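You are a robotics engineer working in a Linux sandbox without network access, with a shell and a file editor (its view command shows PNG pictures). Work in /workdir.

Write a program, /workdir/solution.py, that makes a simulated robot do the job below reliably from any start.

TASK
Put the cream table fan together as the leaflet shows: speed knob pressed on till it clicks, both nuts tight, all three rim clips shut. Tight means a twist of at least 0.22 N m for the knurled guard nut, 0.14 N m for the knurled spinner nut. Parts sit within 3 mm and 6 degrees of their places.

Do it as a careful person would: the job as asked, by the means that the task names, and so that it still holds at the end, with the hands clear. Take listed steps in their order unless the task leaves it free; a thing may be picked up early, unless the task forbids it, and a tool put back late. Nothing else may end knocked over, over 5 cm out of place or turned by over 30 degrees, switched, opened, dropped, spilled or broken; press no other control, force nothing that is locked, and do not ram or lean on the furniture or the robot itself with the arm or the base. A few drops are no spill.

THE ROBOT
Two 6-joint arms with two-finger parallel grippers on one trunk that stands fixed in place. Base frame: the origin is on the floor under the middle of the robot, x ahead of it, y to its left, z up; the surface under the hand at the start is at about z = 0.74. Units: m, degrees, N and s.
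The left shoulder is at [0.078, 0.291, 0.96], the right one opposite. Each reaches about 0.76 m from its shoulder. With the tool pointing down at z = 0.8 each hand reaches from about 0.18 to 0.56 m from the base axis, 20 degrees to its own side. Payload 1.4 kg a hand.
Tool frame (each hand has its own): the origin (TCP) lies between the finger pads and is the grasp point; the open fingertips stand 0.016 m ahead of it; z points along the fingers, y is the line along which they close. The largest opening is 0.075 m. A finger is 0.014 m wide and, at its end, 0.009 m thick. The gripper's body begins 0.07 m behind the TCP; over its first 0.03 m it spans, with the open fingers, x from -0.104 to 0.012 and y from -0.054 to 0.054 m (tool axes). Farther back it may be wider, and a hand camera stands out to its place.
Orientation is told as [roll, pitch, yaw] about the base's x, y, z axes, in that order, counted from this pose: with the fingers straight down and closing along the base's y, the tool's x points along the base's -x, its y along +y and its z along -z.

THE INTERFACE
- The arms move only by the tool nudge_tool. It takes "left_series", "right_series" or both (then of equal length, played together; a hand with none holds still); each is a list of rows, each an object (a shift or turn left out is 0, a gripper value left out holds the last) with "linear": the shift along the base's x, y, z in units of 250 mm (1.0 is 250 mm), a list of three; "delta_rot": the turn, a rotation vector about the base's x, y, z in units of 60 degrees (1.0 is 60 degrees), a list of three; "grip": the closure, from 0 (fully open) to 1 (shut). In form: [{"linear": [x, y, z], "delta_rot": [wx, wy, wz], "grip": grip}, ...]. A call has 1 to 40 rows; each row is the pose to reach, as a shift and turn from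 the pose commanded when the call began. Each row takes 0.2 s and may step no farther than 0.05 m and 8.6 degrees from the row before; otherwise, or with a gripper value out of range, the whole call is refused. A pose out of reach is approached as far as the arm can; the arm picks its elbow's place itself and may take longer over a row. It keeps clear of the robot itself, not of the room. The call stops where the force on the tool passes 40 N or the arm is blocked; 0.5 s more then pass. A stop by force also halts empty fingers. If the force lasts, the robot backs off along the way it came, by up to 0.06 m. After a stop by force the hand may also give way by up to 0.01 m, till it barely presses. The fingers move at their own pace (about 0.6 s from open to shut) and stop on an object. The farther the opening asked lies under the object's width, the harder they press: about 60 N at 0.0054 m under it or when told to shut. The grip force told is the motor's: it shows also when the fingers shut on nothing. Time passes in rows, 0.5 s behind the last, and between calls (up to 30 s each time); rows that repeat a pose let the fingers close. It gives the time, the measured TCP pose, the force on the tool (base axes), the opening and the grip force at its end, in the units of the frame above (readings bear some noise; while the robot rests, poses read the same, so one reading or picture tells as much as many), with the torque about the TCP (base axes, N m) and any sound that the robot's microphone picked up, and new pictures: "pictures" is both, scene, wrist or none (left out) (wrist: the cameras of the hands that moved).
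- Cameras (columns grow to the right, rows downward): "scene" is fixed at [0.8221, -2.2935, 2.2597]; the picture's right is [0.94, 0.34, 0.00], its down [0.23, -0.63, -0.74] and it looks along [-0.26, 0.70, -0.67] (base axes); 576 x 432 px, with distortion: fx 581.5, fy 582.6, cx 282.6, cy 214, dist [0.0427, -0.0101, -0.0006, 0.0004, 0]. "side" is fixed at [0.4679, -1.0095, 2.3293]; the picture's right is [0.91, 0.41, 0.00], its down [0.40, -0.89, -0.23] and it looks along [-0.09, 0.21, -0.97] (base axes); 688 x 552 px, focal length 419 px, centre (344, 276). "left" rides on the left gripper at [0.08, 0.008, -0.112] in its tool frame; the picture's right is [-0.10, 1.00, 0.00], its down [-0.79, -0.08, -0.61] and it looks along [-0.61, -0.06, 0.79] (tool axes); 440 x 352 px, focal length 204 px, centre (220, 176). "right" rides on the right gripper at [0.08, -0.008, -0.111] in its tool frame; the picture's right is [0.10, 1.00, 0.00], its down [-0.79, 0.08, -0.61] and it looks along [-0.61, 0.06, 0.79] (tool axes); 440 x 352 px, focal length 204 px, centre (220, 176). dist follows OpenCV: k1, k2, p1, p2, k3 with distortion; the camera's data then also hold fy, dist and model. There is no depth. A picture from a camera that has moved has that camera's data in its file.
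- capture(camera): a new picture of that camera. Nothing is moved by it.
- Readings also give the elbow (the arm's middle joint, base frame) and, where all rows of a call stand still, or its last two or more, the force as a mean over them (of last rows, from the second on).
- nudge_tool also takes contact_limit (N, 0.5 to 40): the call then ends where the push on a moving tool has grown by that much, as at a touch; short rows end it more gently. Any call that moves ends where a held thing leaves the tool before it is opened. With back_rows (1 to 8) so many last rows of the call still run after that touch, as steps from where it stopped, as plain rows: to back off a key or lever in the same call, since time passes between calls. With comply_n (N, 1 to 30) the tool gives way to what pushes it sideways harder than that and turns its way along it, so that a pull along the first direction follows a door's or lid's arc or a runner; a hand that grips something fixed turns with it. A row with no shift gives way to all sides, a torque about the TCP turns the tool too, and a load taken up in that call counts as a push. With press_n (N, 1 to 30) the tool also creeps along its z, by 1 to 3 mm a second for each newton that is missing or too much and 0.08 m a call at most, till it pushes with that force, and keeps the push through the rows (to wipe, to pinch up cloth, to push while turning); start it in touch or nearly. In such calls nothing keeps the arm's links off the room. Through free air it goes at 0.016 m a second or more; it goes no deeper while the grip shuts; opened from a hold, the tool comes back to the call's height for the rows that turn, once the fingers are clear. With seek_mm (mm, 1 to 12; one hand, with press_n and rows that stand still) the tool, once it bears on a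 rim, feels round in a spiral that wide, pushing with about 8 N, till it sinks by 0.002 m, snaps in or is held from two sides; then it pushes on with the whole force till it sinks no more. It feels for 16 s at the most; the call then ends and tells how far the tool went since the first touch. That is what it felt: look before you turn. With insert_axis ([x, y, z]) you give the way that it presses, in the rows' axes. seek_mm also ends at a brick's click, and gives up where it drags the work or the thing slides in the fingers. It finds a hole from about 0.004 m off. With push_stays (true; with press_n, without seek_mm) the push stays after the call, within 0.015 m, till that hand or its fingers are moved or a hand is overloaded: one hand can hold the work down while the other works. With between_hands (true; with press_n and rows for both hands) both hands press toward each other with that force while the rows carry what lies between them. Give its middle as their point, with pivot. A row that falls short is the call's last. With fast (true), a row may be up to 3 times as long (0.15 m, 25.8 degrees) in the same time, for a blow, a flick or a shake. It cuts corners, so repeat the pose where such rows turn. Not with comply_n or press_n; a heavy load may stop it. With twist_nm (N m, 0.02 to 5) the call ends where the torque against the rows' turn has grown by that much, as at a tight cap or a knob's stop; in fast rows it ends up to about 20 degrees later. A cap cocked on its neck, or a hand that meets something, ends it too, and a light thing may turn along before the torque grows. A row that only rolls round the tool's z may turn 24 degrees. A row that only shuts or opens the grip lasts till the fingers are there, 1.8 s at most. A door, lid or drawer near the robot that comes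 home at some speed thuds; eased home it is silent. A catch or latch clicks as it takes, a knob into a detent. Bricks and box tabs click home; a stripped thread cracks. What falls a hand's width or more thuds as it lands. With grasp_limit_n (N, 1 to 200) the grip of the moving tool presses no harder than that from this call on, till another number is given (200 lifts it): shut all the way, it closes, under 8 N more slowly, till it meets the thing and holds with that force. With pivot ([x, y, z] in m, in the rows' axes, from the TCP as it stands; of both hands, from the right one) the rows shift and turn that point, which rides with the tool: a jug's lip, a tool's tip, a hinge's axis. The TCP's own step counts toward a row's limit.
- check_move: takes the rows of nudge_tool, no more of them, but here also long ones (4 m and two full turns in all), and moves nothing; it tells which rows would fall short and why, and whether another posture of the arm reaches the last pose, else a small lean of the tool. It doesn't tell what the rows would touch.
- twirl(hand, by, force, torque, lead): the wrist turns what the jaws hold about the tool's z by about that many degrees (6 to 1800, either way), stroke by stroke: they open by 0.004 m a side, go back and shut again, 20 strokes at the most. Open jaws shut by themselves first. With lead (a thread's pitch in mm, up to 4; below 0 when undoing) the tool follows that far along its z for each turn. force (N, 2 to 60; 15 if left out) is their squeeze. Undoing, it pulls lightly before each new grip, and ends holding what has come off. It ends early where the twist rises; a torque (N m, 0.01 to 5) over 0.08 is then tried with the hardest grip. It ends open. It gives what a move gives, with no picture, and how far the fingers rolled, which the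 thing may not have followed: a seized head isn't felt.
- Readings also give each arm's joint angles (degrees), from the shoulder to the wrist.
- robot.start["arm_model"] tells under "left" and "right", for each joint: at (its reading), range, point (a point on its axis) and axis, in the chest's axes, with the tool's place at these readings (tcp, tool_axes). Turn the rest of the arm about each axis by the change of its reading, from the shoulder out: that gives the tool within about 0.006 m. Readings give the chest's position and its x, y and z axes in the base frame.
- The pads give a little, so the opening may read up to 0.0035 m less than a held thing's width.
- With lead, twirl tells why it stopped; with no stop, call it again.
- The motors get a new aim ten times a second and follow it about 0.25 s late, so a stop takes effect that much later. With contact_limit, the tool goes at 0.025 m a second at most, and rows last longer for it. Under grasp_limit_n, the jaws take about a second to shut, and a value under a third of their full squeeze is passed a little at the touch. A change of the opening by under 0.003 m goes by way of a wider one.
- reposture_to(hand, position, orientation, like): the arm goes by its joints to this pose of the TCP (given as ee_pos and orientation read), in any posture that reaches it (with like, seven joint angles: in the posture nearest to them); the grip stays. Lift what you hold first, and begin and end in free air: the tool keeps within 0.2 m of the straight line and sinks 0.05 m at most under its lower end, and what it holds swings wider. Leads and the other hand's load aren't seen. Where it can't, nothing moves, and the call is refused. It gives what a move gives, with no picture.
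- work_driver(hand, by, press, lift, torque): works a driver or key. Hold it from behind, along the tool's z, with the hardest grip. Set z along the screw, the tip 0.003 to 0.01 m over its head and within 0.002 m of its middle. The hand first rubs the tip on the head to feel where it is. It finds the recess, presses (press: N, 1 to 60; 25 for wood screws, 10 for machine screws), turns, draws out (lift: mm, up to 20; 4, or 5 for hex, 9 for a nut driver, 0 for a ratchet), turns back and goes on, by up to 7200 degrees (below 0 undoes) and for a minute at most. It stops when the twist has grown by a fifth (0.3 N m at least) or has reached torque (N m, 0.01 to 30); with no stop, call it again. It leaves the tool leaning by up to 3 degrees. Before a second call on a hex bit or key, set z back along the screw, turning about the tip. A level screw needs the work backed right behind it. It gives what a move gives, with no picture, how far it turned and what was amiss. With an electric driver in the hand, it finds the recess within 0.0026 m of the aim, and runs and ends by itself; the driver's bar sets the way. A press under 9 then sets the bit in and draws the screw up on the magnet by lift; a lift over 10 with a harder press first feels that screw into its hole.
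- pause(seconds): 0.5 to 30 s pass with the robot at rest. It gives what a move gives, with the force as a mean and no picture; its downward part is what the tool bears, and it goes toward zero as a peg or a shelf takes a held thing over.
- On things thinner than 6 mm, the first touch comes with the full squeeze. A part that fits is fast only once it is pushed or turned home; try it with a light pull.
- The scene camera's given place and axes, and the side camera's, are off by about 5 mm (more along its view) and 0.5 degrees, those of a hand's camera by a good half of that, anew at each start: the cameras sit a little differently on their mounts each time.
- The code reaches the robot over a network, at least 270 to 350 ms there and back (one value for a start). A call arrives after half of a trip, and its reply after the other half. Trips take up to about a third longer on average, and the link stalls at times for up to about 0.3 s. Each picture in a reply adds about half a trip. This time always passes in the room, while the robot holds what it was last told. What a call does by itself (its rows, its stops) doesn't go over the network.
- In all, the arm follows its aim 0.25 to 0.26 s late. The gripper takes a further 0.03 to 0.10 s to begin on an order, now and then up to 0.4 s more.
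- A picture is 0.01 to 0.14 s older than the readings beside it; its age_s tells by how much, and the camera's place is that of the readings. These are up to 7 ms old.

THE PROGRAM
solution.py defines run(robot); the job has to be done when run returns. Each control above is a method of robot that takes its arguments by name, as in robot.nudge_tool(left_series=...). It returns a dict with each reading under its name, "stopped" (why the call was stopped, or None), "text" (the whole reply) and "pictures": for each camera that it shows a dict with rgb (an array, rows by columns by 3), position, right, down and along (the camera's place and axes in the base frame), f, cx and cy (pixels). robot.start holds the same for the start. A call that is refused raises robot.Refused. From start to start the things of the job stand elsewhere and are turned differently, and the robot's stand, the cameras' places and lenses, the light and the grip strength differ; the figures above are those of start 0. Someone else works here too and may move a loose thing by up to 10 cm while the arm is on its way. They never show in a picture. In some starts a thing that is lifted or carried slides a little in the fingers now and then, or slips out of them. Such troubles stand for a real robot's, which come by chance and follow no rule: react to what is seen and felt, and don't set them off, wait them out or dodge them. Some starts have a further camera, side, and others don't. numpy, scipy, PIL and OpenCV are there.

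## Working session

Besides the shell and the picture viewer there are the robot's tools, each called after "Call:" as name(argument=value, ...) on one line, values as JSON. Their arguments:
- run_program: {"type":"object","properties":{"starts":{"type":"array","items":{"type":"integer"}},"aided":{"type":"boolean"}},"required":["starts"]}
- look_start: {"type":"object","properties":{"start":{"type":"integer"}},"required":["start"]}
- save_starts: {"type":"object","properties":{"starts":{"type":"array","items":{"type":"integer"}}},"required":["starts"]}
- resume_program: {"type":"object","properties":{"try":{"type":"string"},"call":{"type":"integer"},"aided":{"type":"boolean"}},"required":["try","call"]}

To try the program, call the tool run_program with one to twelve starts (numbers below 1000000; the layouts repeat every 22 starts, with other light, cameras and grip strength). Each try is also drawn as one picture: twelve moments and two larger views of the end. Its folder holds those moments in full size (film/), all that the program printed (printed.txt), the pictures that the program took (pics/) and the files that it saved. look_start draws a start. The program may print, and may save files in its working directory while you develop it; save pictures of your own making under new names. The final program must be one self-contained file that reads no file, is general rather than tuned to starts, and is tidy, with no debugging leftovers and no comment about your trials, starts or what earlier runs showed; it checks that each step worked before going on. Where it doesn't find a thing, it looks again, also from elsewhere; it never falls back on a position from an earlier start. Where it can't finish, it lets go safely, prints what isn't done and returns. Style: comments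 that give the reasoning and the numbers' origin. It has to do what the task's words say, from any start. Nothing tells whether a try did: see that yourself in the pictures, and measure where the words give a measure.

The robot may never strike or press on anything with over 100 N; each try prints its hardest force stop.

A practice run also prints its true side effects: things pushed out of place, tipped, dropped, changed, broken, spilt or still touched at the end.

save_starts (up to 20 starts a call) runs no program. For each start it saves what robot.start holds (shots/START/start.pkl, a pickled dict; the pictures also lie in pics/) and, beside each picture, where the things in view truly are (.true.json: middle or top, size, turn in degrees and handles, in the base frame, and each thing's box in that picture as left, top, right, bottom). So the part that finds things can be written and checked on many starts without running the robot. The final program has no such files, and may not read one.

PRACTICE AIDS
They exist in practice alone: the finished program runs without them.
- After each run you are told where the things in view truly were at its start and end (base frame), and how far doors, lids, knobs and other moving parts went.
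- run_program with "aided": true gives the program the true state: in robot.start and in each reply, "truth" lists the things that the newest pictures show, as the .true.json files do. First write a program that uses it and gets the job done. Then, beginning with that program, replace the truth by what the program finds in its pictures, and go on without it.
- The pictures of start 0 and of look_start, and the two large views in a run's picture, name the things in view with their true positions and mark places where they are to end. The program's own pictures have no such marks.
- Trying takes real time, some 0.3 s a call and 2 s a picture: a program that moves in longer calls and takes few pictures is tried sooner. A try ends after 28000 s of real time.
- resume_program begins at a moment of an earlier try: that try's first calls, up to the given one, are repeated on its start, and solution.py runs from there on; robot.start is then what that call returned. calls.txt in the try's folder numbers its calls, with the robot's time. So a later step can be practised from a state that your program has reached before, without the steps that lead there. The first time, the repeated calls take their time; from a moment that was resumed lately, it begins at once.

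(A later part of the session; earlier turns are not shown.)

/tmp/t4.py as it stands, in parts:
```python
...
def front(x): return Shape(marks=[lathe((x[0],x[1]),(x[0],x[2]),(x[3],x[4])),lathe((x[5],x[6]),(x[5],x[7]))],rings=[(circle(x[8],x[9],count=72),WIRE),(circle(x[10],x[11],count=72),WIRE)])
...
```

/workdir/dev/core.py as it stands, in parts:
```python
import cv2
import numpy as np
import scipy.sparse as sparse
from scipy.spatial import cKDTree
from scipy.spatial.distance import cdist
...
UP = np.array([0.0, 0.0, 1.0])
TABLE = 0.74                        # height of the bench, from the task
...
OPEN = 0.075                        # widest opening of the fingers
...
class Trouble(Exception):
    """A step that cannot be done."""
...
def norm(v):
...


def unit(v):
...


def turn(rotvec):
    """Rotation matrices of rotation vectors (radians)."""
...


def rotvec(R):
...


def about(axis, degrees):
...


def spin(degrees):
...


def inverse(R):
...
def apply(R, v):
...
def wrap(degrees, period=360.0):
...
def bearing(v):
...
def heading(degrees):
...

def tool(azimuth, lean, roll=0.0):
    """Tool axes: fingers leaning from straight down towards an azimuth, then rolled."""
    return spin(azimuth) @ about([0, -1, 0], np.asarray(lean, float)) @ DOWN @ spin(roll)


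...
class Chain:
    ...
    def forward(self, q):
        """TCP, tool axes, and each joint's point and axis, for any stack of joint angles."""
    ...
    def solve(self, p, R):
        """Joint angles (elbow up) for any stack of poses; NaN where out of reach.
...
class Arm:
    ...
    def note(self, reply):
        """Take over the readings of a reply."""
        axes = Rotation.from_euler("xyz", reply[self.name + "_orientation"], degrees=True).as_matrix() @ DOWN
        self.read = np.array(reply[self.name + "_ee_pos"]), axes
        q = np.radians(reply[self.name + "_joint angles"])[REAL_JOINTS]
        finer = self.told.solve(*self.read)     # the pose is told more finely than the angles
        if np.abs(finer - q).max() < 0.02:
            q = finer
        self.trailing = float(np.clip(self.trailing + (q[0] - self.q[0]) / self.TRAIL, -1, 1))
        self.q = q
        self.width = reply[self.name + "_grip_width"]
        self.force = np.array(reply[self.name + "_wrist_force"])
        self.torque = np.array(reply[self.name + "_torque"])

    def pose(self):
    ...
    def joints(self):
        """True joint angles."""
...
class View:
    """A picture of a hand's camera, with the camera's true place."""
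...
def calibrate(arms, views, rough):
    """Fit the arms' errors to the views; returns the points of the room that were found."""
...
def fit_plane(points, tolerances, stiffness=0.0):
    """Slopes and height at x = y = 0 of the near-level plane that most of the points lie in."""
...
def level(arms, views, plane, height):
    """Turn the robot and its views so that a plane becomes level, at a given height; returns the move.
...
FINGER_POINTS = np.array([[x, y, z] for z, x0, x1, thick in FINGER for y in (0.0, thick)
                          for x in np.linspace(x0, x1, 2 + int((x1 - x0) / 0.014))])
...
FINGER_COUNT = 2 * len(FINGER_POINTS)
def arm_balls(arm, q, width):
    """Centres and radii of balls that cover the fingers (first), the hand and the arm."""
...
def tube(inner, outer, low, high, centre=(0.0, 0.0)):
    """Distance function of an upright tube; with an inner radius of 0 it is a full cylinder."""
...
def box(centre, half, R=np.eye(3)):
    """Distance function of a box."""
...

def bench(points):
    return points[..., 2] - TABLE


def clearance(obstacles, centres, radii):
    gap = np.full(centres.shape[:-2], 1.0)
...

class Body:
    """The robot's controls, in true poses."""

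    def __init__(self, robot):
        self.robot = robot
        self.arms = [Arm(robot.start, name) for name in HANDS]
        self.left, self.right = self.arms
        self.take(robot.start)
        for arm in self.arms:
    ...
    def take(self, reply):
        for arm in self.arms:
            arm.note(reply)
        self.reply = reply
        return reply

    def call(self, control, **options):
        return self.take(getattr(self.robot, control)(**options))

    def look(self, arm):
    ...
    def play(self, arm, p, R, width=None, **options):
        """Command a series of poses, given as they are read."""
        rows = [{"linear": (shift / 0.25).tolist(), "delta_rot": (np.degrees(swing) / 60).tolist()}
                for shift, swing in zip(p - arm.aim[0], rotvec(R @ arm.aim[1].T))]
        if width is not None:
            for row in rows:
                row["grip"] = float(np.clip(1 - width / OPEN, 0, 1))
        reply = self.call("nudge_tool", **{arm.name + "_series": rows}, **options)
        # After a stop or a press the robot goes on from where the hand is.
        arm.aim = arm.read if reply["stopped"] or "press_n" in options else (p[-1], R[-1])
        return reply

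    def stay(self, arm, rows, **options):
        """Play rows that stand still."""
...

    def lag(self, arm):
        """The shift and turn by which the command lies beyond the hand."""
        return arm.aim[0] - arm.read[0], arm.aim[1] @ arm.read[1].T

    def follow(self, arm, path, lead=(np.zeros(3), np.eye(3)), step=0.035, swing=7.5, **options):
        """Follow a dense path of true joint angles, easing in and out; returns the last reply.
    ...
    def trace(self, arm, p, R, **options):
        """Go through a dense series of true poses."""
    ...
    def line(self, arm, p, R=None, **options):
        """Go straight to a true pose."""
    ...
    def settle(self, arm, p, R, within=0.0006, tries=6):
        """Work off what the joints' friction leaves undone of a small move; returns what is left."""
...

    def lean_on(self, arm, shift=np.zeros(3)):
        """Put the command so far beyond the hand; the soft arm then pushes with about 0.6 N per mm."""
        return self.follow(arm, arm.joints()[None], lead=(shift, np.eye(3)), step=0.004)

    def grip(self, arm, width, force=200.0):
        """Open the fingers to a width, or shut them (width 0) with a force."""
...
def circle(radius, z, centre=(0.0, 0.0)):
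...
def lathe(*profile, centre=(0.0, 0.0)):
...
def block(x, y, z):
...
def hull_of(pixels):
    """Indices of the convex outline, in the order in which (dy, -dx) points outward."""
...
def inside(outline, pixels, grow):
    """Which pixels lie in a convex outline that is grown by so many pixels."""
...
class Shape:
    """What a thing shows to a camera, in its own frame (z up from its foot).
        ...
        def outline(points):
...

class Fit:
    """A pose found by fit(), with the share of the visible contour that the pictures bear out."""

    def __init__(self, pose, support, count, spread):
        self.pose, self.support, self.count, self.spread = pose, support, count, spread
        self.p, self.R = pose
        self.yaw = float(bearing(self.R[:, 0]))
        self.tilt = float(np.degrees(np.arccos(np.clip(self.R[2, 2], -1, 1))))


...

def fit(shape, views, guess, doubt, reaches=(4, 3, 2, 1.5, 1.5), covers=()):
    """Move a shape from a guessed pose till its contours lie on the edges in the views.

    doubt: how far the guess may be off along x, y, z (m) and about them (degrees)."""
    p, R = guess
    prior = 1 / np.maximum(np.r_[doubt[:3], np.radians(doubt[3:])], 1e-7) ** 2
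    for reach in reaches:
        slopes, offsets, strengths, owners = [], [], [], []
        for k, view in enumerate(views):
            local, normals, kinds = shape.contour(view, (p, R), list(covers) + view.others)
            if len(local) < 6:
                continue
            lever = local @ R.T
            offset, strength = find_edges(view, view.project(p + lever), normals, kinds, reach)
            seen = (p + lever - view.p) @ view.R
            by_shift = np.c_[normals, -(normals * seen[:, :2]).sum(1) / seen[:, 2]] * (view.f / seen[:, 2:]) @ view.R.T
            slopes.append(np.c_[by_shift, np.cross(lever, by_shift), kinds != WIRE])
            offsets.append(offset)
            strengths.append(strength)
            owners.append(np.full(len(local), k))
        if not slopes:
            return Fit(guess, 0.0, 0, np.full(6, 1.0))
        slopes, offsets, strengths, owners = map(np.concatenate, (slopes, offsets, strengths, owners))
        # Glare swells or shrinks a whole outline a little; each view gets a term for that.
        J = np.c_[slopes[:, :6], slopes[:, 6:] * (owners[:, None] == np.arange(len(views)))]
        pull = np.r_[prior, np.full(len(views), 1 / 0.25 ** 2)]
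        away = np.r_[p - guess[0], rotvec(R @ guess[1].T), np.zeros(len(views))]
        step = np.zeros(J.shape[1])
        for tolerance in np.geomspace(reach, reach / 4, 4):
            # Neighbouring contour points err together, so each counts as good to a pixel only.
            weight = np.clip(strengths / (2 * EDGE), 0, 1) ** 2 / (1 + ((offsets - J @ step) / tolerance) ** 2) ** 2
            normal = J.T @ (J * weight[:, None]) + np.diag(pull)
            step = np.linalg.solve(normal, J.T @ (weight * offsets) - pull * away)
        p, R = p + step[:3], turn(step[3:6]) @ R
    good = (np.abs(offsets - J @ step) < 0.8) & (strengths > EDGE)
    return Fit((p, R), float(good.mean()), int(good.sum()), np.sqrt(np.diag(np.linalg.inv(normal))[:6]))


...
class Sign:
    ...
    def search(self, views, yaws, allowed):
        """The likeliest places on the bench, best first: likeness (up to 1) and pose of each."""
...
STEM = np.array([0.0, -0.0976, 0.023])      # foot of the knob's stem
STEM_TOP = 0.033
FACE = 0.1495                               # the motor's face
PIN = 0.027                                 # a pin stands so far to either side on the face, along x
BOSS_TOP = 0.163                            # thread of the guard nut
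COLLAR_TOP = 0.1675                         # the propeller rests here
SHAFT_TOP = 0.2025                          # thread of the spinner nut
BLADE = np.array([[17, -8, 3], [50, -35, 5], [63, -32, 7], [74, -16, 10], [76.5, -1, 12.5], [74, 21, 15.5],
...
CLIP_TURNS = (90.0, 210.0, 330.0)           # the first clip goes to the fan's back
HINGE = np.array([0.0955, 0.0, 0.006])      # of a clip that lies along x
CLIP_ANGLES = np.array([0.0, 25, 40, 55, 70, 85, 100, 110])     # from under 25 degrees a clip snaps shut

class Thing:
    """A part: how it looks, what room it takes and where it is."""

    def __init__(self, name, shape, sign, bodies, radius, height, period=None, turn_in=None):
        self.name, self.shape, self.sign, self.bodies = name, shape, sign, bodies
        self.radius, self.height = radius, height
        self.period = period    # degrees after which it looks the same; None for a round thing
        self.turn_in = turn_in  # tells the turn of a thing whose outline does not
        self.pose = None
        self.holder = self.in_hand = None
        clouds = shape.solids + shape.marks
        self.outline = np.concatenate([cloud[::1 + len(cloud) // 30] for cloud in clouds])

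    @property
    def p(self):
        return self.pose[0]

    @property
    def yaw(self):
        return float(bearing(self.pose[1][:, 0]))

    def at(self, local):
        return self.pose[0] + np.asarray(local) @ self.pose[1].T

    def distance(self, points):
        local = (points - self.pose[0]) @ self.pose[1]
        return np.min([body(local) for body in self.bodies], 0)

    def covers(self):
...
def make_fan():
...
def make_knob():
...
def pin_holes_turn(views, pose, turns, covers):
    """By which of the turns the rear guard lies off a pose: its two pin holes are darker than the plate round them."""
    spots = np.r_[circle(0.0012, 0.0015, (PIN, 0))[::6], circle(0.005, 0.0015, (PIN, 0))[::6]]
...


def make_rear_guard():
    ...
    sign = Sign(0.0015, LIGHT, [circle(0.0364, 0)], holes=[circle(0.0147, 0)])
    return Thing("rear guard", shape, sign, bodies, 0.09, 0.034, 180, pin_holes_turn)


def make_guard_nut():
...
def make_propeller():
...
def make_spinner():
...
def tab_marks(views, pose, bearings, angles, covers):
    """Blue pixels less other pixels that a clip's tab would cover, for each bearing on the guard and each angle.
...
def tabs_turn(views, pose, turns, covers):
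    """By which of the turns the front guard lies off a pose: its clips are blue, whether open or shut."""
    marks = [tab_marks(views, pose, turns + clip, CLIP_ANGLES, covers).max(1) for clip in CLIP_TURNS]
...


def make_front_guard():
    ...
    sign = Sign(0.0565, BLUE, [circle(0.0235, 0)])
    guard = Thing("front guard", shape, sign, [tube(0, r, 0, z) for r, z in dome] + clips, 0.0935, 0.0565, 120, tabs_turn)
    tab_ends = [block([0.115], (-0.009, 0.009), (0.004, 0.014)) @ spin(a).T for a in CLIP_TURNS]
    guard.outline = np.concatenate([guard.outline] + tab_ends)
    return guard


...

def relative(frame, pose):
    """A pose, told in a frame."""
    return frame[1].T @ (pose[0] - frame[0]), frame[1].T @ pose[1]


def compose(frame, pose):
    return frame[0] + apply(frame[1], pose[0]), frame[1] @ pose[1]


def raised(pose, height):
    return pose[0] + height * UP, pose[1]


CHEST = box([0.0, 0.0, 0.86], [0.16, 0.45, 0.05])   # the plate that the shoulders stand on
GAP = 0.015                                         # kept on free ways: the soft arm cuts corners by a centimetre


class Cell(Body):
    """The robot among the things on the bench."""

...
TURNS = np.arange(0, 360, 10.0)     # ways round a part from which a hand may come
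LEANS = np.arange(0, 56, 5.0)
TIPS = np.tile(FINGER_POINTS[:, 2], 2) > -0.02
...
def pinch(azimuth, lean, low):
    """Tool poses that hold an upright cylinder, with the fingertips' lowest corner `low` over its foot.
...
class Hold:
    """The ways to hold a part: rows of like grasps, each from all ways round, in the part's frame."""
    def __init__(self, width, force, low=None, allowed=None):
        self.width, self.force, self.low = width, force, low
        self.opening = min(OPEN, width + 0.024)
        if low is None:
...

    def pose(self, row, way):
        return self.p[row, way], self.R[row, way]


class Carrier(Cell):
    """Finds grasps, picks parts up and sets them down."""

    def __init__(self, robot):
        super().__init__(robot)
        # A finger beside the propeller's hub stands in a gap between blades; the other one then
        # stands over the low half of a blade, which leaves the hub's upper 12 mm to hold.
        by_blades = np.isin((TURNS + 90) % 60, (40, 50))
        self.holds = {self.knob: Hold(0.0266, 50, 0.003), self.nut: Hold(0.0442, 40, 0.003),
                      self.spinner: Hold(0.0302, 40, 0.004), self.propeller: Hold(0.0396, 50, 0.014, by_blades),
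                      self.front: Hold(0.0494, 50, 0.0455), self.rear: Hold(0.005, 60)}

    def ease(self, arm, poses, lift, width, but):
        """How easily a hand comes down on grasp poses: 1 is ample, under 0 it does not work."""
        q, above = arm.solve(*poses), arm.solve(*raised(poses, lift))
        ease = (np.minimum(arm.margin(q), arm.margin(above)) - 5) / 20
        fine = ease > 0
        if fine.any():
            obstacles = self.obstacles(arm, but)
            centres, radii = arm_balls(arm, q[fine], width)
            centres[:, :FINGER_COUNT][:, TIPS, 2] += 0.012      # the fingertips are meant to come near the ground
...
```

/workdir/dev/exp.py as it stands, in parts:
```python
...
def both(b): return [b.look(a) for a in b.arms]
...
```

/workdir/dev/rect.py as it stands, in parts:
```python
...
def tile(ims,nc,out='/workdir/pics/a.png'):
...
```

```bash
cd /workdir && python3 - <<'E'
p='src/a_base.py'; s=open(p).read()
s=s.replace('''import cv2
import numpy as np
import scipy.sparse as sparse
from scipy.spatial''','''from functools import lru_cache

import cv2
import numpy as np
import scipy.sparse as sparse
from scipy.sparse.csgraph import dijkstra
from scipy.spatial''')
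s=s.replace('''def tool(azimuth''','''def relative(frame, pose):
    """A pose, told in a frame."""
    return frame[1].T @ (pose[0] - frame[0]), frame[1].T @ pose[1]


def compose(frame, pose):
    return frame[0] + apply(frame[1], pose[0]), frame[1] @ pose[1]


def raised(pose, height):
    return pose[0] + height * UP, pose[1]


def grid(*axes):
    """All combinations of the axes' values, as one flat array for each axis."""
    return [values.ravel() for values in np.meshgrid(*axes, indexing="ij")]


def tool(azimuth''')
open(p,'w').write(s)

p='src/c_move.py'; s=open(p).read()
s=s.replace('''        self.reply = reply
        return reply

    def call(self, control, **options):
        return self.take(getattr(self.robot, control)(**options))
''','''        return reply
''')
s=s.replace('''        reply = self.call("nudge_tool", **{arm.name + "_series": rows}, **options)
''','''        try:
            reply = self.take(self.robot.nudge_tool(**{arm.name + "_series": rows}, **options))
        except self.robot.Refused as why:
            raise Trouble(f"a move of the {arm.name} hand was refused: {why}")
''')
s=s.replace('''    def lag(self, arm):
        """The shift and turn by which the command lies beyond the hand."""
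        return arm.aim[0] - arm.read[0], arm.aim[1] @ arm.read[1].T
''','''    def lag(self, arm, push=0.0):
        """The shift and turn by which the command lies beyond the hand, with a push (N) downward added.

        Friction and a load account for a centimetre at most; any more would press on something."""
        shift, swing = arm.aim[0] - arm.read[0], rotvec(arm.aim[1] @ arm.read[1].T)
        return (shift * 0.01 / max(norm(shift), 0.01) - push / STIFFNESS * UP,
                turn(swing * 0.06 / max(norm(swing), 0.06)))
''')
s=s.replace('''class Body:''','''STIFFNESS = 600.0   # N per m by which the command lies beyond what the hand touches


class Body:''')
s=s.replace('''    def lean_on(self, arm, shift=np.zeros(3)):
        """Put the command so far beyond the hand; the soft arm then pushes with about 0.6 N per mm."""
        return self.follow(arm, arm.joints()[None], lead=(shift, np.eye(3)), step=0.004)
''','''    def lean_on(self, arm, push=0.0):
        """Push down with so many N from where the hand is; with none, the hand goes slack."""
        return self.follow(arm, arm.joints()[None], lead=(-push / STIFFNESS * UP, np.eye(3)), step=0.004)
''')
open(p,'w').write(s)

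p='src/d_fit.py'; s=open(p).read()
s=s.replace('''def fit(shape, views, guess, doubt, reaches=(4, 3, 2, 1.5, 1.5), covers=()):
    """Move a shape from a guessed pose till its contours lie on the edges in the views.

    doubt: how far the guess may be off along x, y, z (m) and about them (degrees)."""
    p, R = guess
    prior = 1 / np.maximum(np.r_[doubt[:3], np.radians(doubt[3:])], 1e-7) ** 2
''','''def fit(shape, views, guess, doubt, reaches, covers=(), axes=np.eye(3)):
    """Move a shape from a guessed pose till its contours lie on the edges in the views.

    doubt: how far the guess may be off along the three axes (m) and about them (degrees).
    reaches: how far (pixels) edges are sought, round by round."""
    p, R = guess
    axes = np.kron(np.eye(2), axes)
    # Glare swells or shrinks a whole outline by a quarter pixel; each view gets a term for that.
    pull = np.eye(6 + len(views)) / 0.25 ** 2
    pull[:6, :6] = axes / np.maximum(np.r_[doubt[:3], np.radians(doubt[3:])], 1e-6) ** 2 @ axes.T
''')
s=s.replace('''        # Glare swells or shrinks a whole outline a little; each view gets a term for that.
        J =''','''        J =''')
s=s.replace('''        pull = np.r_[prior, np.full(len(views), 1 / 0.25 ** 2)]
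''','')
s=s.replace('''            normal = J.T @ (J * weight[:, None]) + np.diag(pull)
            step = np.linalg.solve(normal, J.T @ (weight * offsets) - pull * away)''','''            step = np.linalg.solve(J.T @ (J * weight[:, None]) + pull, J.T @ (weight * offsets) - pull @ away)''')
s=s.replace('''    return Fit((p, R), float(good.mean()), int(good.sum()), np.sqrt(np.diag(np.linalg.inv(normal))[:6]))''','''    return Fit((p, R), good.sum() / max(len(good), 30))     # a scrap of contour proves nothing''')
s=s.replace('''            return Fit(guess, 0.0, 0, np.full(6, 1.0))''','''            return Fit(guess, 0.0)''')
i=s.index('class Fit:'); j=s.index('EDGE = ')
s=s[:i]+'''class Fit:
    """A pose found by fit(), with the share of the visible contour that the pictures bear out."""

    def __init__(self, pose, support):
        self.pose, self.support = pose, support


'''+s[j:]
open(p,'w').write(s)

p='src/e_shapes.py'; s=open(p).read()
s=s.replace('''        self.pose = None
        self.holder = self.in_hand = None
''','''        self.pose = None
        self.strayed = False    # it is no longer at its pose
        self.holder = self.in_hand = None   # the arm that holds it, and its pose in that tool's frame
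        self.on_fan = None      # its pose in the fan's frame, once it has been put there
''')
s=s.replace('''    def at(self, local):''','''    @property
    def tilt(self):
        return float(np.degrees(np.arccos(min(self.pose[1][2, 2], 1))))

    def at(self, local):''')
open(p,'w').write(s)
E
cat > src/f_plan.py <<'E'


# ---------------------------------------------------------------- finding free ways

CHEST = box([0.0, 0.0, 0.86], [0.16, 0.45, 0.05])   # the plate that the shoulders stand on
GAP = 0.015                                         # least room on free ways: the soft arm cuts corners by a centimetre
NEIGHBOURS = unit(np.delete(np.transpose(grid(*[(-1.0, 0.0, 1.0)] * 3)), 13, 0))


class Cell(Body):
    """The robot among the things on the bench."""

    def __init__(self, robot):
        self.fan, self.knob, self.rear, self.nut = make_fan(), make_knob(), make_rear_guard(), make_guard_nut()
        self.propeller, self.spinner, self.front = make_propeller(), make_spinner(), make_front_guard()
        # The large ones first: where they stand, the small ones need not be sought.
        self.things = [self.fan, self.front, self.propeller, self.rear, self.nut, self.knob, self.spinner]
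        super().__init__(robot)
        self.clutter = None     # tree of points on whatever else stands about
        self.mounts = {}        # camera's place on each hand, as it is read
        self.random = np.random.default_rng(0)
        for arm in self.arms:
            view = View(arm, robot.start["pictures"][arm.name], self.other(arm))
            self.mounts[arm.name] = relative(view.read_tool, view.read)

    def take(self, reply):
        super().take(reply)
        for thing in self.things:
            if thing.holder:
                thing.pose = compose(thing.holder.pose(), thing.in_hand)
        return reply

    def held(self, arm):
        return next((thing for thing in self.things if thing.holder is arm), None)

    def load(self, arm):
        """Points of what a hand holds, in its tool's frame."""
        thing = self.held(arm)
        return np.zeros((0, 3)) if thing is None else thing.in_hand[0] + thing.outline @ thing.in_hand[1].T

    def other_arm(self, arm):
        """Distance function of the other arm, with a centimetre to spare for the roughness of its balls."""
        other = self.other(arm)
        centres, radii = arm_balls(other, other.joints(), other.width)
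        few = np.r_[:FINGER_COUNT:7, FINGER_COUNT:len(radii)]
        centres, radii = centres[few], np.maximum(radii[few], 0.008) + 0.01
        return lambda points: (cdist(points.reshape(-1, 3), centres) - radii).min(1).reshape(points.shape[:-1])

    def obstacles(self, arm, but=()):
        """Distance functions of the bench, the trunk, the other arm and the things."""
        # A thing whose place is not known may stand anywhere on the bench.
        top = TABLE + max([0.0] + [thing.height for thing in self.things if thing.pose is None])
        found = [lambda points: points[..., 2] - top, CHEST, self.other_arm(arm)]
        found += [t.distance for t in self.things if t.pose is not None and t.holder is not arm and t not in but]
        if self.clutter is not None:
            found.append(lambda points: np.minimum(self.clutter.query(points, distance_upper_bound=0.1)[0], 0.1) - 0.012)
        return found

    def room(self, arm, q, width, margin=3.0):
        """Least distance between all else and the arm with its load, at true joint angles q; -1 out of reach."""
        fine = arm.margin(q) > margin
        gap = np.full(fine.shape, -1.0)
        if fine.any():
            centres, radii = arm_balls(arm, q[fine], width)
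            p, R = arm.forward(q[fine])[:2]
            load = self.load(arm)
            gap[fine] = clearance(self.obstacles(arm), np.concatenate([centres, p[:, None] + load @ inverse(R)], 1),
                                  np.r_[radii, np.zeros(len(load))])
        return gap

    def escape(self, arm, q, room, gap):
        """The shortest straight move of the tool that gains room up to a gap, and loses none on the way."""
        here = room(q[None])[0]
        if here >= gap:
            return q[None]
        p, R = arm.forward(q)[:2]
        ways, lengths = np.r_[[-R[:, 2], unit(UP - R[:, 2])], NEIGHBOURS], np.arange(0.008, 0.081, 0.008)
        paths = arm.solve(p + ways[:, None] * lengths[:, None], R)
        rooms = room(paths)
        marks = np.minimum(rooms, gap) - 0.05 * lengths + 0.001 * ways[:, 2:]
        marks[np.minimum.accumulate(rooms, 1) < here - 0.0005] = -1
        way, end = np.unravel_index(marks.argmax(), marks.shape)
        return np.r_[q[None], paths[way, :end + 1]] if marks[way, end] > here else q[None]

    def connect(self, arm, start, goal, room, gap, patience):
        """A path that keeps a gap, through random waypoints; None if so many legs were tried in vain."""
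        def leg(a, b):
            return np.linspace(nodes[a], nodes[b], 3 + int(np.abs(nodes[b] - nodes[a]).max() / 0.025))

        @lru_cache(None)
        def free(a, b):
            return all((room(leg(a, b)[part]) > gap).all() for part in (slice(2, None, 5), slice(None)))

        nodes = np.array([start, goal])
        if free(0, 1):
            return leg(0, 1)
        spread = self.random.uniform(0.05, 0.5, (400, 1)) * [1, 1, 1.3, 1.3, 0.6, 0.6]
        ways = start + self.random.uniform(0, 1, (400, 1)) * (goal - start) + spread * self.random.normal(size=(400, 6))
        if self.held(arm):      # what is carried stays near upright
            ways = ways[(arm.forward(ways)[1] @ self.held(arm).in_hand[1])[:, 2, 2] > 0.85]
        nodes = np.r_[nodes, ways[room(ways) > gap + 0.005][:150]]
        cost = cdist(nodes, nodes) ** 1.5 + 0.1     # short legs are the likelier to be free
        for _ in range(patience):
            total, towards = dijkstra(cost, indices=1, return_predecessors=True)
            if np.isinf(total[0]):
                break
            chain = [0]
            while chain[-1] != 1:
                chain.append(towards[chain[-1]])
            blocked = next((pair for pair in zip(chain, chain[1:]) if not free(*pair)), None)
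            if blocked is None:
                legs = []
                while len(chain) > 1:   # leave out the waypoints that are not needed
                    far = next(k for k in range(len(chain) - 1, 0, -1) if free(chain[0], chain[k]))
                    legs.append(leg(chain[0], chain[far]))
                    chain = chain[far:]
                return np.concatenate(legs)
            cost[blocked] = cost[blocked[::-1]] = np.inf
        return None

    def route(self, arm, goal, width):
        """A free path of joint angles to a goal, with a wide berth where there is room for it; or None."""
        start = arm.joints()
        room = lambda q: self.room(arm, q, width, min(3.0, arm.margin(start) - 0.5))
        if room(goal[None])[0] < 0:
            return None
        for gap, patience in ((0.035, 25), (GAP, 250)):
            first, last = self.escape(arm, start, room, gap), self.escape(arm, goal, room, gap)[::-1]
            least = min(gap, *room(np.array([first[-1], last[0]])))
            if least > gap - GAP:
                middle = self.connect(arm, first[-1], last[0], room, least - 0.002, patience)
                if middle is not None:
                    return [first, middle, last]
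        return None

    def go(self, arm, pose, width=None):
        """Go to a pose on a free path, if there is one; returns whether there was."""
        pieces = self.route(arm, arm.solve(*pose), max(arm.width, width or 0))
        for k, piece in enumerate(pieces or []):
            # The fingers change their opening only out in the free.
            if len(piece) > 1:
                stopped = self.follow(arm, piece[1:], width=width if k else None, step=0.035 if k == 1 else 0.02)["stopped"]
                if stopped:
                    raise Trouble(f"the {arm.name} hand was {stopped}")
        return pieces is not None

    def travel(self, arm, pose, width=None):
        if not self.go(arm, pose, width):
            raise Trouble(f"the {arm.name} hand finds no free way to {np.round(pose[0], 3)}")

    def park(self, arm):
        """Take a hand out of the way: high, beside its shoulder."""
        rest = np.array([0.26, 0.38 * arm.side, 1.03]), tool(15 * arm.side, 8)
        if norm(arm.pose()[0] - rest[0]) > 0.03:
            self.travel(arm, rest)

    def facing(self, arm, point):
        return float(bearing(point - arm.shoulder))

    def camera(self, arm, p, R):
        """Where the camera is when the tool is at p, R."""
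        eye, axes = self.mounts[arm.name]
        return p + apply(R, eye + arm.errors[6:9]), R @ axes

    def watch(self, arm, target, liking, distances=(0.16, 0.2, 0.25, 0.31), through=()):
        """Bring a hand to where its camera has a point in plain sight; returns whether there was such a place.

        liking: gives marks to the directions in which the camera would look.
        through: things that do not count as blocking the sight."""
        azimuth, lean, distance, roll = grid(self.facing(arm, target) + np.arange(-75, 76, 12.5),
                                             np.arange(-10, 71, 8.0), distances, [-25.0, 0.0, 25.0])
        R = tool(azimuth, lean, roll)
        eye, axes = self.camera(arm, np.zeros(3), R)
        sight = axes @ unit([0, -0.38, 1])      # the part of the picture that the gripper leaves free
        p = target - distance[:, None] * sight - eye
        q = arm.solve(p, R)
        good = self.room(arm, q, arm.width, 8.0) > GAP + 0.005
        # The other arm goes on working, and needs room for that.
        good[good] = clearance([self.other_arm(arm)], *arm_balls(arm, q[good], arm.width)) > 0.04
        ray = target - sight[good, None] * (distance[good, None] * np.linspace(0.2, 0.85, 12))[..., None]
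        good[good] = clearance(self.obstacles(arm, through)[2:], ray, 0.0) > 0.003
        marks = liking(sight) - 4 * distance - 0.002 * np.abs(roll) - 0.05 * norm(np.nan_to_num(q) - arm.joints())
        return any(self.go(arm, (p[k], R[k])) for k in [k for k in np.argsort(-marks) if good[k]][:3])
E
cat > src/g_find.py <<'E'


# ---------------------------------------------------------------- keeping track of the things

# The right hand's poses for a look round (the left one's are mirrored): bearing and distance from the
# shoulder, height, and the tool's azimuth from that bearing, its lean and its roll. They clear the
# finished fan, and swing every joint widely, which is what tells the joints' errors apart.
SURVEY = [(25, 0.24, 1.01, 0, 3, 0), (40, 0.27, 1.02, 0, 6, 70), (12, 0.27, 1.02, 0, 6, -70), (8, 0.35, 1.02, 0, 15, 0),
          (8, 0.42, 1.03, 10, 28, 55), (28, 0.46, 1.03, -10, 30, -50), (35, 0.39, 1.03, 0, 20, 0),
          (38, 0.36, 1.03, 40, 25, 0), (25, 0.37, 1.03, -45, 25, 0), (25, 0.27, 1.03, 0, 35, 0),
          (22, 0.48, 1.04, 0, 40, 0), (18, 0.33, 1.03, 30, 22, -80), (25, 0.31, 1.03, -30, 22, 80)]
SURE = 0.52     # support of a fit: a shape on its thing gets 0.6 and more, on something else up to 0.45
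NEAR, FAR = (4, 3, 2, 1.5), (10, 8, 6, 4, 3, 2, 1.5)    # reaches of a fit


def steep(sight):
    return -2 * sight[:, 2]


class Finder(Cell):
    """Finds the things, and finds them again."""

    def __init__(self, robot):
        super().__init__(robot)
        self.area = None    # outline of a part of the bench that is sure to be free for the parts
        rear = self.rear.shape
        self.head = Shape(marks=[m + FACE * UP for m in rear.marks] + [lathe((0.0036, 0.172), (0.0036, SHAFT_TOP))],
                          rings=[(ring + FACE * UP, kind) for ring, kind in rear.rings])

    def covers(self, *but):
        return [solid for t in self.things if t.pose is not None and t not in but for solid in t.covers()]

    def survey(self, swerve=0.0):
        """Pictures of the bench from both hands; the swerve (degrees) varies their places."""
        views = []
        for arm in self.arms:
            self.park(self.other(arm))
            for way, distance, height, azimuth, lean, roll in SURVEY:
                way = -arm.side * (way + swerve)
                p = np.r_[(arm.shoulder + distance * heading(way))[:2], height]
                if self.go(arm, (p, tool(way - arm.side * azimuth, lean, -arm.side * roll))):
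                    views.append(self.look(arm))
        self.park(self.right)
        return views

    def take_stock(self):
        """Calibrate the arms and find the fan and its parts, looking round again while any is missing."""
        views = []
        for swerve in (0.0, -10.0, 10.0):
            latest = self.survey(swerve)
            views = views[-len(latest):] + latest
            try:
                points = calibrate(self.arms, views, 1)
            except Trouble:
                continue
            # The floor's many spots tell what is level, and the things' feet how high the bench is.
            floor = fit_plane(points[points[:, 2] < 0.2], np.geomspace(0.1, 0.01, 8))
            shift, R = level(self.arms, views, floor, None)
            points = points @ R.T + shift
            for thing in self.things:
                thing.pose = None
            if all([self.locate(thing, latest, rise=0.006) for thing in self.things]):
                break
        missing = [thing.name for thing in self.things if thing.pose is None]
        if missing:
            raise Trouble("not found: " + ", ".join(missing))
        shift, R = level(self.arms, views, fit_plane(np.array([t.p for t in self.things]), [0.003, 0.002], 0.02), TABLE)
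        points = points @ R.T + shift
        for thing in self.things:
            thing.pose = np.r_[(R @ thing.p + shift)[:2], TABLE], thing.pose[1]
            self.refit(thing, latest, [0.002, 0.002, 0, 0, 0, 2], NEAR[2:])
        corners = np.concatenate([circle(thing.radius, 0, thing.p[:2])[:, :2] for thing in self.things])
        self.area = corners[hull_of(corners)]
        # Spots above the bench that belong to none of the things are clutter, unless they lie alone.
        keep = (points[:, 2] > TABLE + 0.008) & (points[:, 2] < 1.2) & (norm(points[:, :2]) < 1.2) & (points[:, 0] > 0.17)
        points = points[keep & (np.min([thing.distance(points) for thing in self.things], 0) > 0.02)]
        if len(points) > 3:
            self.clutter = cKDTree(points[cKDTree(points).query(points, 3)[0][:, 2] < 0.03])

    def place(self, thing, pose):
        """Note where a thing is, and so where all is that rides with it."""
        thing.pose, thing.strayed = pose, False
        if thing.holder:
            thing.in_hand = relative(thing.holder.pose(), pose)
        if thing.on_fan:
            thing.on_fan = relative(self.fan.pose, pose)
        for part in self.things:
            if thing is self.fan and part.on_fan:
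                part.pose = compose(pose, part.on_fan)

    def match(self, thing, views, guess, doubt, reaches, axes=np.eye(3)):
        """Fit a thing's shape, without noting the result."""
        doubt = np.array(doubt, float) * [1, 1, 1, 1, 1, bool(thing.period)]
        found = fit(thing.shape, views, guess, doubt, reaches, self.covers(thing), axes)
        if thing is self.front and found.support > SURE:
            turned = tabs_turn(views, found.pose, np.arange(-15, 15.1), self.blue_covers())
            found.pose = found.pose[0], found.pose[1] @ spin(turned or 0.0)
        return found

    def blue_covers(self):
        """What is blue near the front guard's clips, and must not be taken for them."""
        parts = [part for part in (self.propeller, self.knob) if part.pose is not None]
        return [part.at(lathe((part.radius, 0), (part.radius, part.height))) for part in parts]

    def refit(self, thing, views, doubt, reaches=NEAR):
        """Correct a thing's pose from pictures; returns whether they show it there."""
        found = self.match(thing, views, thing.pose, doubt, reaches)
        if found.support > SURE:
            self.place(thing, found.pose)
        return found.support > SURE

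    def locate(self, thing, views, rise=0.001, near=None):
        """Seek a thing on the bench by its colour, and test the likeliest places by its outline.

        rise: doubt about the bench's height; near: a point from which it cannot be far."""
        others = [t for t in self.things if t is not thing and t.pose is not None and not (t.strayed or t.on_fan)]

        def allowed(feet):
            free = np.min([np.ones(len(feet))] + [t.distance(feet + 0.008 * UP) for t in others], 0) > 0.6 * thing.radius
            return free if near is None else free & (norm((feet - near)[:, :2]) < 0.2)

        yaws = np.arange(0, thing.period, 10.0) if thing.period and not thing.turn_in else [0.0]
        for _, guess in thing.sign.search(views, yaws, allowed)[:8]:
            found = fit(thing.shape, views, guess, [0.006, 0.006, rise, 0, 0, 5 * (len(yaws) > 1)], (7, 5, 4, 3, 2, 1.5),
                        self.covers(thing))
            if found.support < SURE:
                continue
            turned = 0.0
            if thing.turn_in:
                turned = thing.turn_in(views, found.pose, np.arange(-8.0, thing.period + 8), self.covers(thing))
            if turned is not None:
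                self.place(thing, (found.pose[0], found.pose[1] @ spin(turned)))
                return True
        return False

    def find_again(self, thing):
        """Look for a thing round its last place, and failing that all over the bench."""
        last, views = thing.p, []
        for arm in self.arms:
            self.park(self.other(arm))
            for side in (1, -1):
                across = side * heading(self.facing(arm, last) + 90)
                if self.watch(arm, last, lambda sight: steep(sight) + sight @ across, (0.25, 0.31), [thing]):
                    views.append(self.look(arm))
        self.park(self.right)
        if not (views and self.locate(thing, views, near=last)) and not self.locate(thing, views + self.survey()):
            raise Trouble(f"the {thing.name} is not to be seen")

    def confirm(self, thing, views, doubt=0.004):
        """Make sure from close by that a loose thing is still where it was, and correct its pose."""
        if not self.refit(thing, views, [doubt, doubt, 0.001, 0, 0, 3], FAR[1:]):
            thing.strayed = True
            raise Trouble(f"the {thing.name} is not where it was")

    def track_fan(self, views):
        """Correct the fan's pose: pushes shift it by millimetres. The rear guard, once on, shows best where it is."""
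        guess = np.r_[self.fan.p[:2], TABLE], self.fan.pose[1]
        shape = self.head if self.rear.on_fan else self.fan.shape
        for doubt, reaches in ((0.002, NEAR), (0.006, FAR)):
            found = fit(shape, views, guess, [doubt, doubt, 0.001, 0, 0, 1], reaches, self.covers(self.fan, self.rear))
            if found.support > SURE:
                return self.place(self.fan, found.pose)
        self.fan.strayed = True
        raise Trouble("the fan is not where it was")

    def track_load(self, arm, views):
        """Correct the pose of what a hand holds. It can slide between the pads, and turn about their axis."""
        part = self.held(arm)
        axes = arm.pose()[1]
        doubt = [0.002, 0.0005, 0.002, 1, 2, 1] if part is not self.rear else [0.002, 0.002, 0.002, 2, 2, 2]
        if not part.period:     # turning about its own axis would change nothing that is seen
            across = axes[:, 1]
            axes, doubt = np.c_[np.cross(across, part.pose[1][:, 2]), across, part.pose[1][:, 2]], doubt[:5] + [0]
        found = self.match(part, views, part.pose, doubt, NEAR, axes)
        if found.support < SURE + 0.15:
            wide = self.match(part, views, part.pose, 3 * np.array(doubt), FAR, axes)
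            found = max(found, wide, key=lambda f: f.support)
        if found.support < SURE:
            raise Trouble(f"the {part.name} has shifted in the fingers")
        self.place(part, found.pose)
E
python3 - <<'E'
p='/workdir/src/h_carry.py'; s=open(p).read()
i=s.index('class Carrier')
s=s[:i].replace('''    def pose(self, row, way):
        return self.p[row, way], self.R[row, way]
''','''    def pose(self, row, way):
        return self.p[row, way], self.R[row, way]


class Plan:
    """A carry: the arm, its grasp, the degrees by which the part's goal is turned, and a mark for its ease."""

    GOOD = 1.4      # with 13 degrees left to every joint's limit and 11 mm of room, at both ends

    def __init__(self, mark=0.0, arm=None, row=0, way=0, turned=0.0):
        self.mark, self.arm, self.row, self.way, self.turned = mark, arm, row, way, turned


def best_of(plans):
    return max([Plan()] + list(plans), key=lambda plan: plan.mark)


def lowest_tip(R):
    """From the TCP to the lowest point of the shut fingertips, for any stack of tool axes."""
    tips = FINGER_POINTS[FINGER_POINTS[:, 2] > 0.01]
    tips = np.r_[tips, tips * [1, -1, 1]] @ inverse(R)
    weight = np.exp(-(tips[..., 2:] - tips[..., 2:].min(-2, keepdims=True)) / 0.001)
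    return (tips * weight).sum(-2) / weight.sum(-2)
''')
s+='''HOVER = 0.04                                    # over a grasp: clear of all but the tallest part
BLADE_SPOT = np.array([0.056, 0.0, 0.011])      # the middle of a blade's upper face


class Carrier(Finder):
    """Finds grasps, picks parts up and sets them down."""

    def __init__(self, robot):
        super().__init__(robot)
        # A finger beside the propeller's hub stands in a gap between blades; the other one then
        # stands over the low half of a blade, which leaves the hub's upper 12 mm to hold.
        by_blades = np.isin((TURNS + 90) % 60, (40, 50))
        self.holds = {self.knob: Hold(0.0266, 50, 0.003), self.nut: Hold(0.0442, 40, 0.004),
                      self.spinner: Hold(0.0302, 40, 0.004), self.propeller: Hold(0.0396, 50, 0.014, by_blades),
                      self.front: Hold(0.0494, 50, 0.0455), self.rear: Hold(0.006, 60)}
        self.taken_from = None      # the pose from which the part in hand was picked up

    def play(self, arm, p, R, width=None, **options):
        reply = super().play(arm, p, R, width, **options)
        part = self.held(arm)
        if part and ("left the tool" in (reply["stopped"] or "") or not self.holds[part].fills(arm.width)):
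            part.holder, part.strayed = None, True
            part.pose = np.r_[part.p[:2], TABLE], spin(part.yaw)
            raise Trouble(f"the {part.name} has slipped out of the fingers")
        return reply

    def hand_for(self, part, pose):
        """The tool pose that has a held part at a pose."""
        R = pose[1] @ part.in_hand[1].T
        return pose[0] - apply(R, part.in_hand[0]), R

    # ------------------------------------------------------------ choosing

    def ease(self, arm, poses, lift, width, but):
        """How easily a hand comes down on poses from a height: 1 is ample, under 0 it does not work."""
        q, above = arm.solve(*poses), arm.solve(*raised(poses, lift))
        ease = (np.minimum(arm.margin(q), arm.margin(above)) - 5) / 20
        fine = ease > 0
        if fine.any():
            obstacles = self.obstacles(arm, but)
            del obstacles[2]        # the other arm will have made room
            centres, radii = arm_balls(arm, q[fine], width)
            centres[:, :FINGER_COUNT][:, TIPS, 2] += 0.012      # the fingertips are meant to come near the ground
            room = np.minimum(clearance(obstacles, centres, radii), clearance(obstacles, *arm_balls(arm, above[fine], width)))
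            ease[fine] = np.minimum(ease[fine], (room - 0.006) / 0.012)
        return np.minimum(ease, 1)

    def ease_at(self, arm, part, pose, lift=HOVER):
        """The ease of each of a part's grasps, were the part at a pose."""
        hold = self.holds[part]
        return self.ease(arm, compose(pose, (hold.p, hold.R)), lift, hold.opening, [part])

    def pairing(self, arm, part, at_start, at_end, period):
        """The best grasp for both ends of a carry. The goal may be turned by any multiple of the period."""
        hold = self.holds[part]
        shifts = np.arange(0, len(TURNS), int((period or 10) / 10))
        at_end = np.array([np.roll(at_end, -shift, 1) for shift in shifts])
        least = np.minimum(at_start, at_end)
        marks = np.where((least > 0) & hold.allowed, 1 + least + 0.1 * (at_start + at_end) - hold.cost, 0)
        shift, row, way = np.unravel_index(marks.argmax(), marks.shape)
        return Plan(marks.max(), arm, row, way, TURNS[shifts[shift]])

    def plan(self, part, pose, ends, period):
        """The best carry from a pose; ends has each arm's ease at the goal."""
        return best_of(self.pairing(arm, part, self.ease_at(arm, part, pose), at_end, period)
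                       for arm, at_end in ends.items() if at_end.max() > 0)

    def space(self, part, spots):
        """How much room a part would have round it at places on the bench."""
        others = [t.distance for t in self.things if t is not part] + [lambda points: self.clutter.query(points)[0]] * bool(self.clutter)
        room = np.min([distance(spots + height * UP) for distance in others for height in (0.01, 0.03)], 0) - part.radius
        return np.where(inside(self.area, spots[:, :2], 0.01 - 0.6 * part.radius), room, -1.0)

    # ------------------------------------------------------------ doing

    def pick(self, part, plan):
        arm, hold = plan.arm, self.holds[part]
        grasp = lambda height: raised(compose(part.pose, hold.pose(plan.row, plan.way)), height)
        self.park(self.other(arm))
        self.travel(arm, grasp(HOVER), hold.opening)
        self.confirm(part, [self.look(arm)])
        self.line(arm, *grasp(0.008), step=0.015)
        self.confirm(part, [self.look(arm)], 0.002)
        if self.settle(arm, *grasp(0), within=0.0012, tries=4) > 0.004:
            part.strayed = True
            raise Trouble(f"the fingers do not get round the {part.name}")
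        self.grip(arm, 0, hold.force)
        if not hold.fills(arm.width):
            part.strayed = True
            raise Trouble(f"the fingers did not get hold of the {part.name}")
        self.taken_from, above = part.pose, grasp(HOVER)
        part.holder, part.on_fan, part.in_hand = arm, None, relative(arm.pose(), part.pose)
        if part is not self.rear:
            part.in_hand[0][1] = 0      # the fingers have centred it
        self.line(arm, *above, step=0.015)
        self.track_load(arm, [self.look(arm)])

    def let_go(self, arm, width):
        """Open the fingers with the arm gone slack, so that it does not spring."""
        part = self.held(arm)
        self.lean_on(arm)
        if part:
            part.holder = None
        self.grip(arm, width)

    def draw_back(self, arm):
        """Draw the open fingers back along themselves, and a little up."""
        p, R = arm.pose()
        for back in (0.03 * R[:, 2] - 0.012 * UP, 0.03 * R[:, 2], -0.02 * UP):
            if arm.margin(arm.solve(p - back, R)) > 2:
                return self.line(arm, p - back, step=0.015)

    def set_down(self, arm, goal):
        part = self.held(arm)
        self.travel(arm, self.hand_for(part, raised(goal, HOVER)))
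        self.line(arm, *self.hand_for(part, raised(goal, 0.005)), step=0.012)
        self.line(arm, *self.hand_for(part, raised(goal, -0.001)), lead=self.lag(arm), step=0.003)
        self.let_go(arm, self.holds[part].opening)
        self.place(part, (np.r_[part.p[:2], TABLE], spin(part.yaw)))
        self.draw_back(arm)

    def relay(self, part, ends, period, worth):
        """Put a part on a spot of the bench from which the carry is worth more, if there is one."""
        spots = np.transpose(grid(np.arange(0.2, 0.8, 0.02), np.arange(-0.4, 0.4, 0.02), [TABLE]))
        space = self.space(part, spots)
        spots, space = spots[space > 0.012], space[space > 0.012]
        # The hand that takes it on has the most freedom about half a metre from its shoulder.
        taker = max(ends, key=lambda arm: ends[arm].clip(0).sum())
        order = np.abs(norm((spots - taker.shoulder)[:, :2]) - 0.5) - np.minimum(space, 0.06) + 0.1 * norm(spots - part.p)
        starts = {arm: self.ease_at(arm, part, part.pose) for arm in self.arms}
        best, goal, tried = Plan(worth + 0.2), None, 0
        for spot in spots[np.argsort(order)]:
            first = best_of(self.pairing(arm, part, at_start, self.ease_at(arm, part, (spot, part.pose[1])), None)
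                            for arm, at_start in starts.items() if at_start.max() > 0)
            if first.mark:
                pose, tried = (spot, part.pose[1] @ spin(first.turned)), tried + 1
                second = self.plan(part, pose, ends, period)
                first.mark = min(first.mark + 0.3, second.mark) + 0.01 * second.mark
                if first.mark > best.mark:
                    best, goal = first, pose
            if best.mark > Plan.GOOD + 0.4 or tried > 30:
                break
        if goal:
            self.pick(part, best)
            self.set_down(best.arm, goal)
        return bool(goal)

    def plan_drag(self, worth):
        """How to pull the propeller, by a fingertip on a blade, to where `worth` gives it a better mark.

        Returns that mark, the arm, the tool's axes and the fingertip's first and last place; or None."""
        part, length = self.propeller, BLADE_SPOT[0]
        worth_at = lru_cache(None)(lambda x, y: worth(np.array([0.02 * x, 0.02 * y, TABLE])))
        pulls, holds = [], {}
        least = min(0.008, self.space(part, part.p[None])[0] - 0.002)
        for blade in (0.0, 120.0, 240.0):
            start = part.at(spin(blade) @ BLADE_SPOT)
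            for arm in self.arms:
                R = tool(*grid(self.facing(arm, start) + np.arange(-70, 71, 10.0), np.arange(20, 66, 5.0), np.arange(-90, 91, 45.0)))
                ease = self.ease(arm, (start - lowest_tip(R), R), 0.025, 0, [part])
                if ease.max() > 0:
                    holds[blade, arm] = R[ease > 0], ease[ease > 0] + 0.2 * np.abs(R[ease > 0, 2, 2])
            for askew, distance in zip(*grid(np.arange(-90, 91, 15.0), np.arange(0.03, 0.2, 0.02))):
                # The hub trails the fingertip as a trailer does.
                way, gone = part.yaw + blade + askew, np.linspace(0, distance, 8)
                swing = np.degrees(2 * np.arctan(np.tan(np.radians(askew) / 2) * np.exp(-gone / length)))
                tips = start + gone[:, None] * heading(way)
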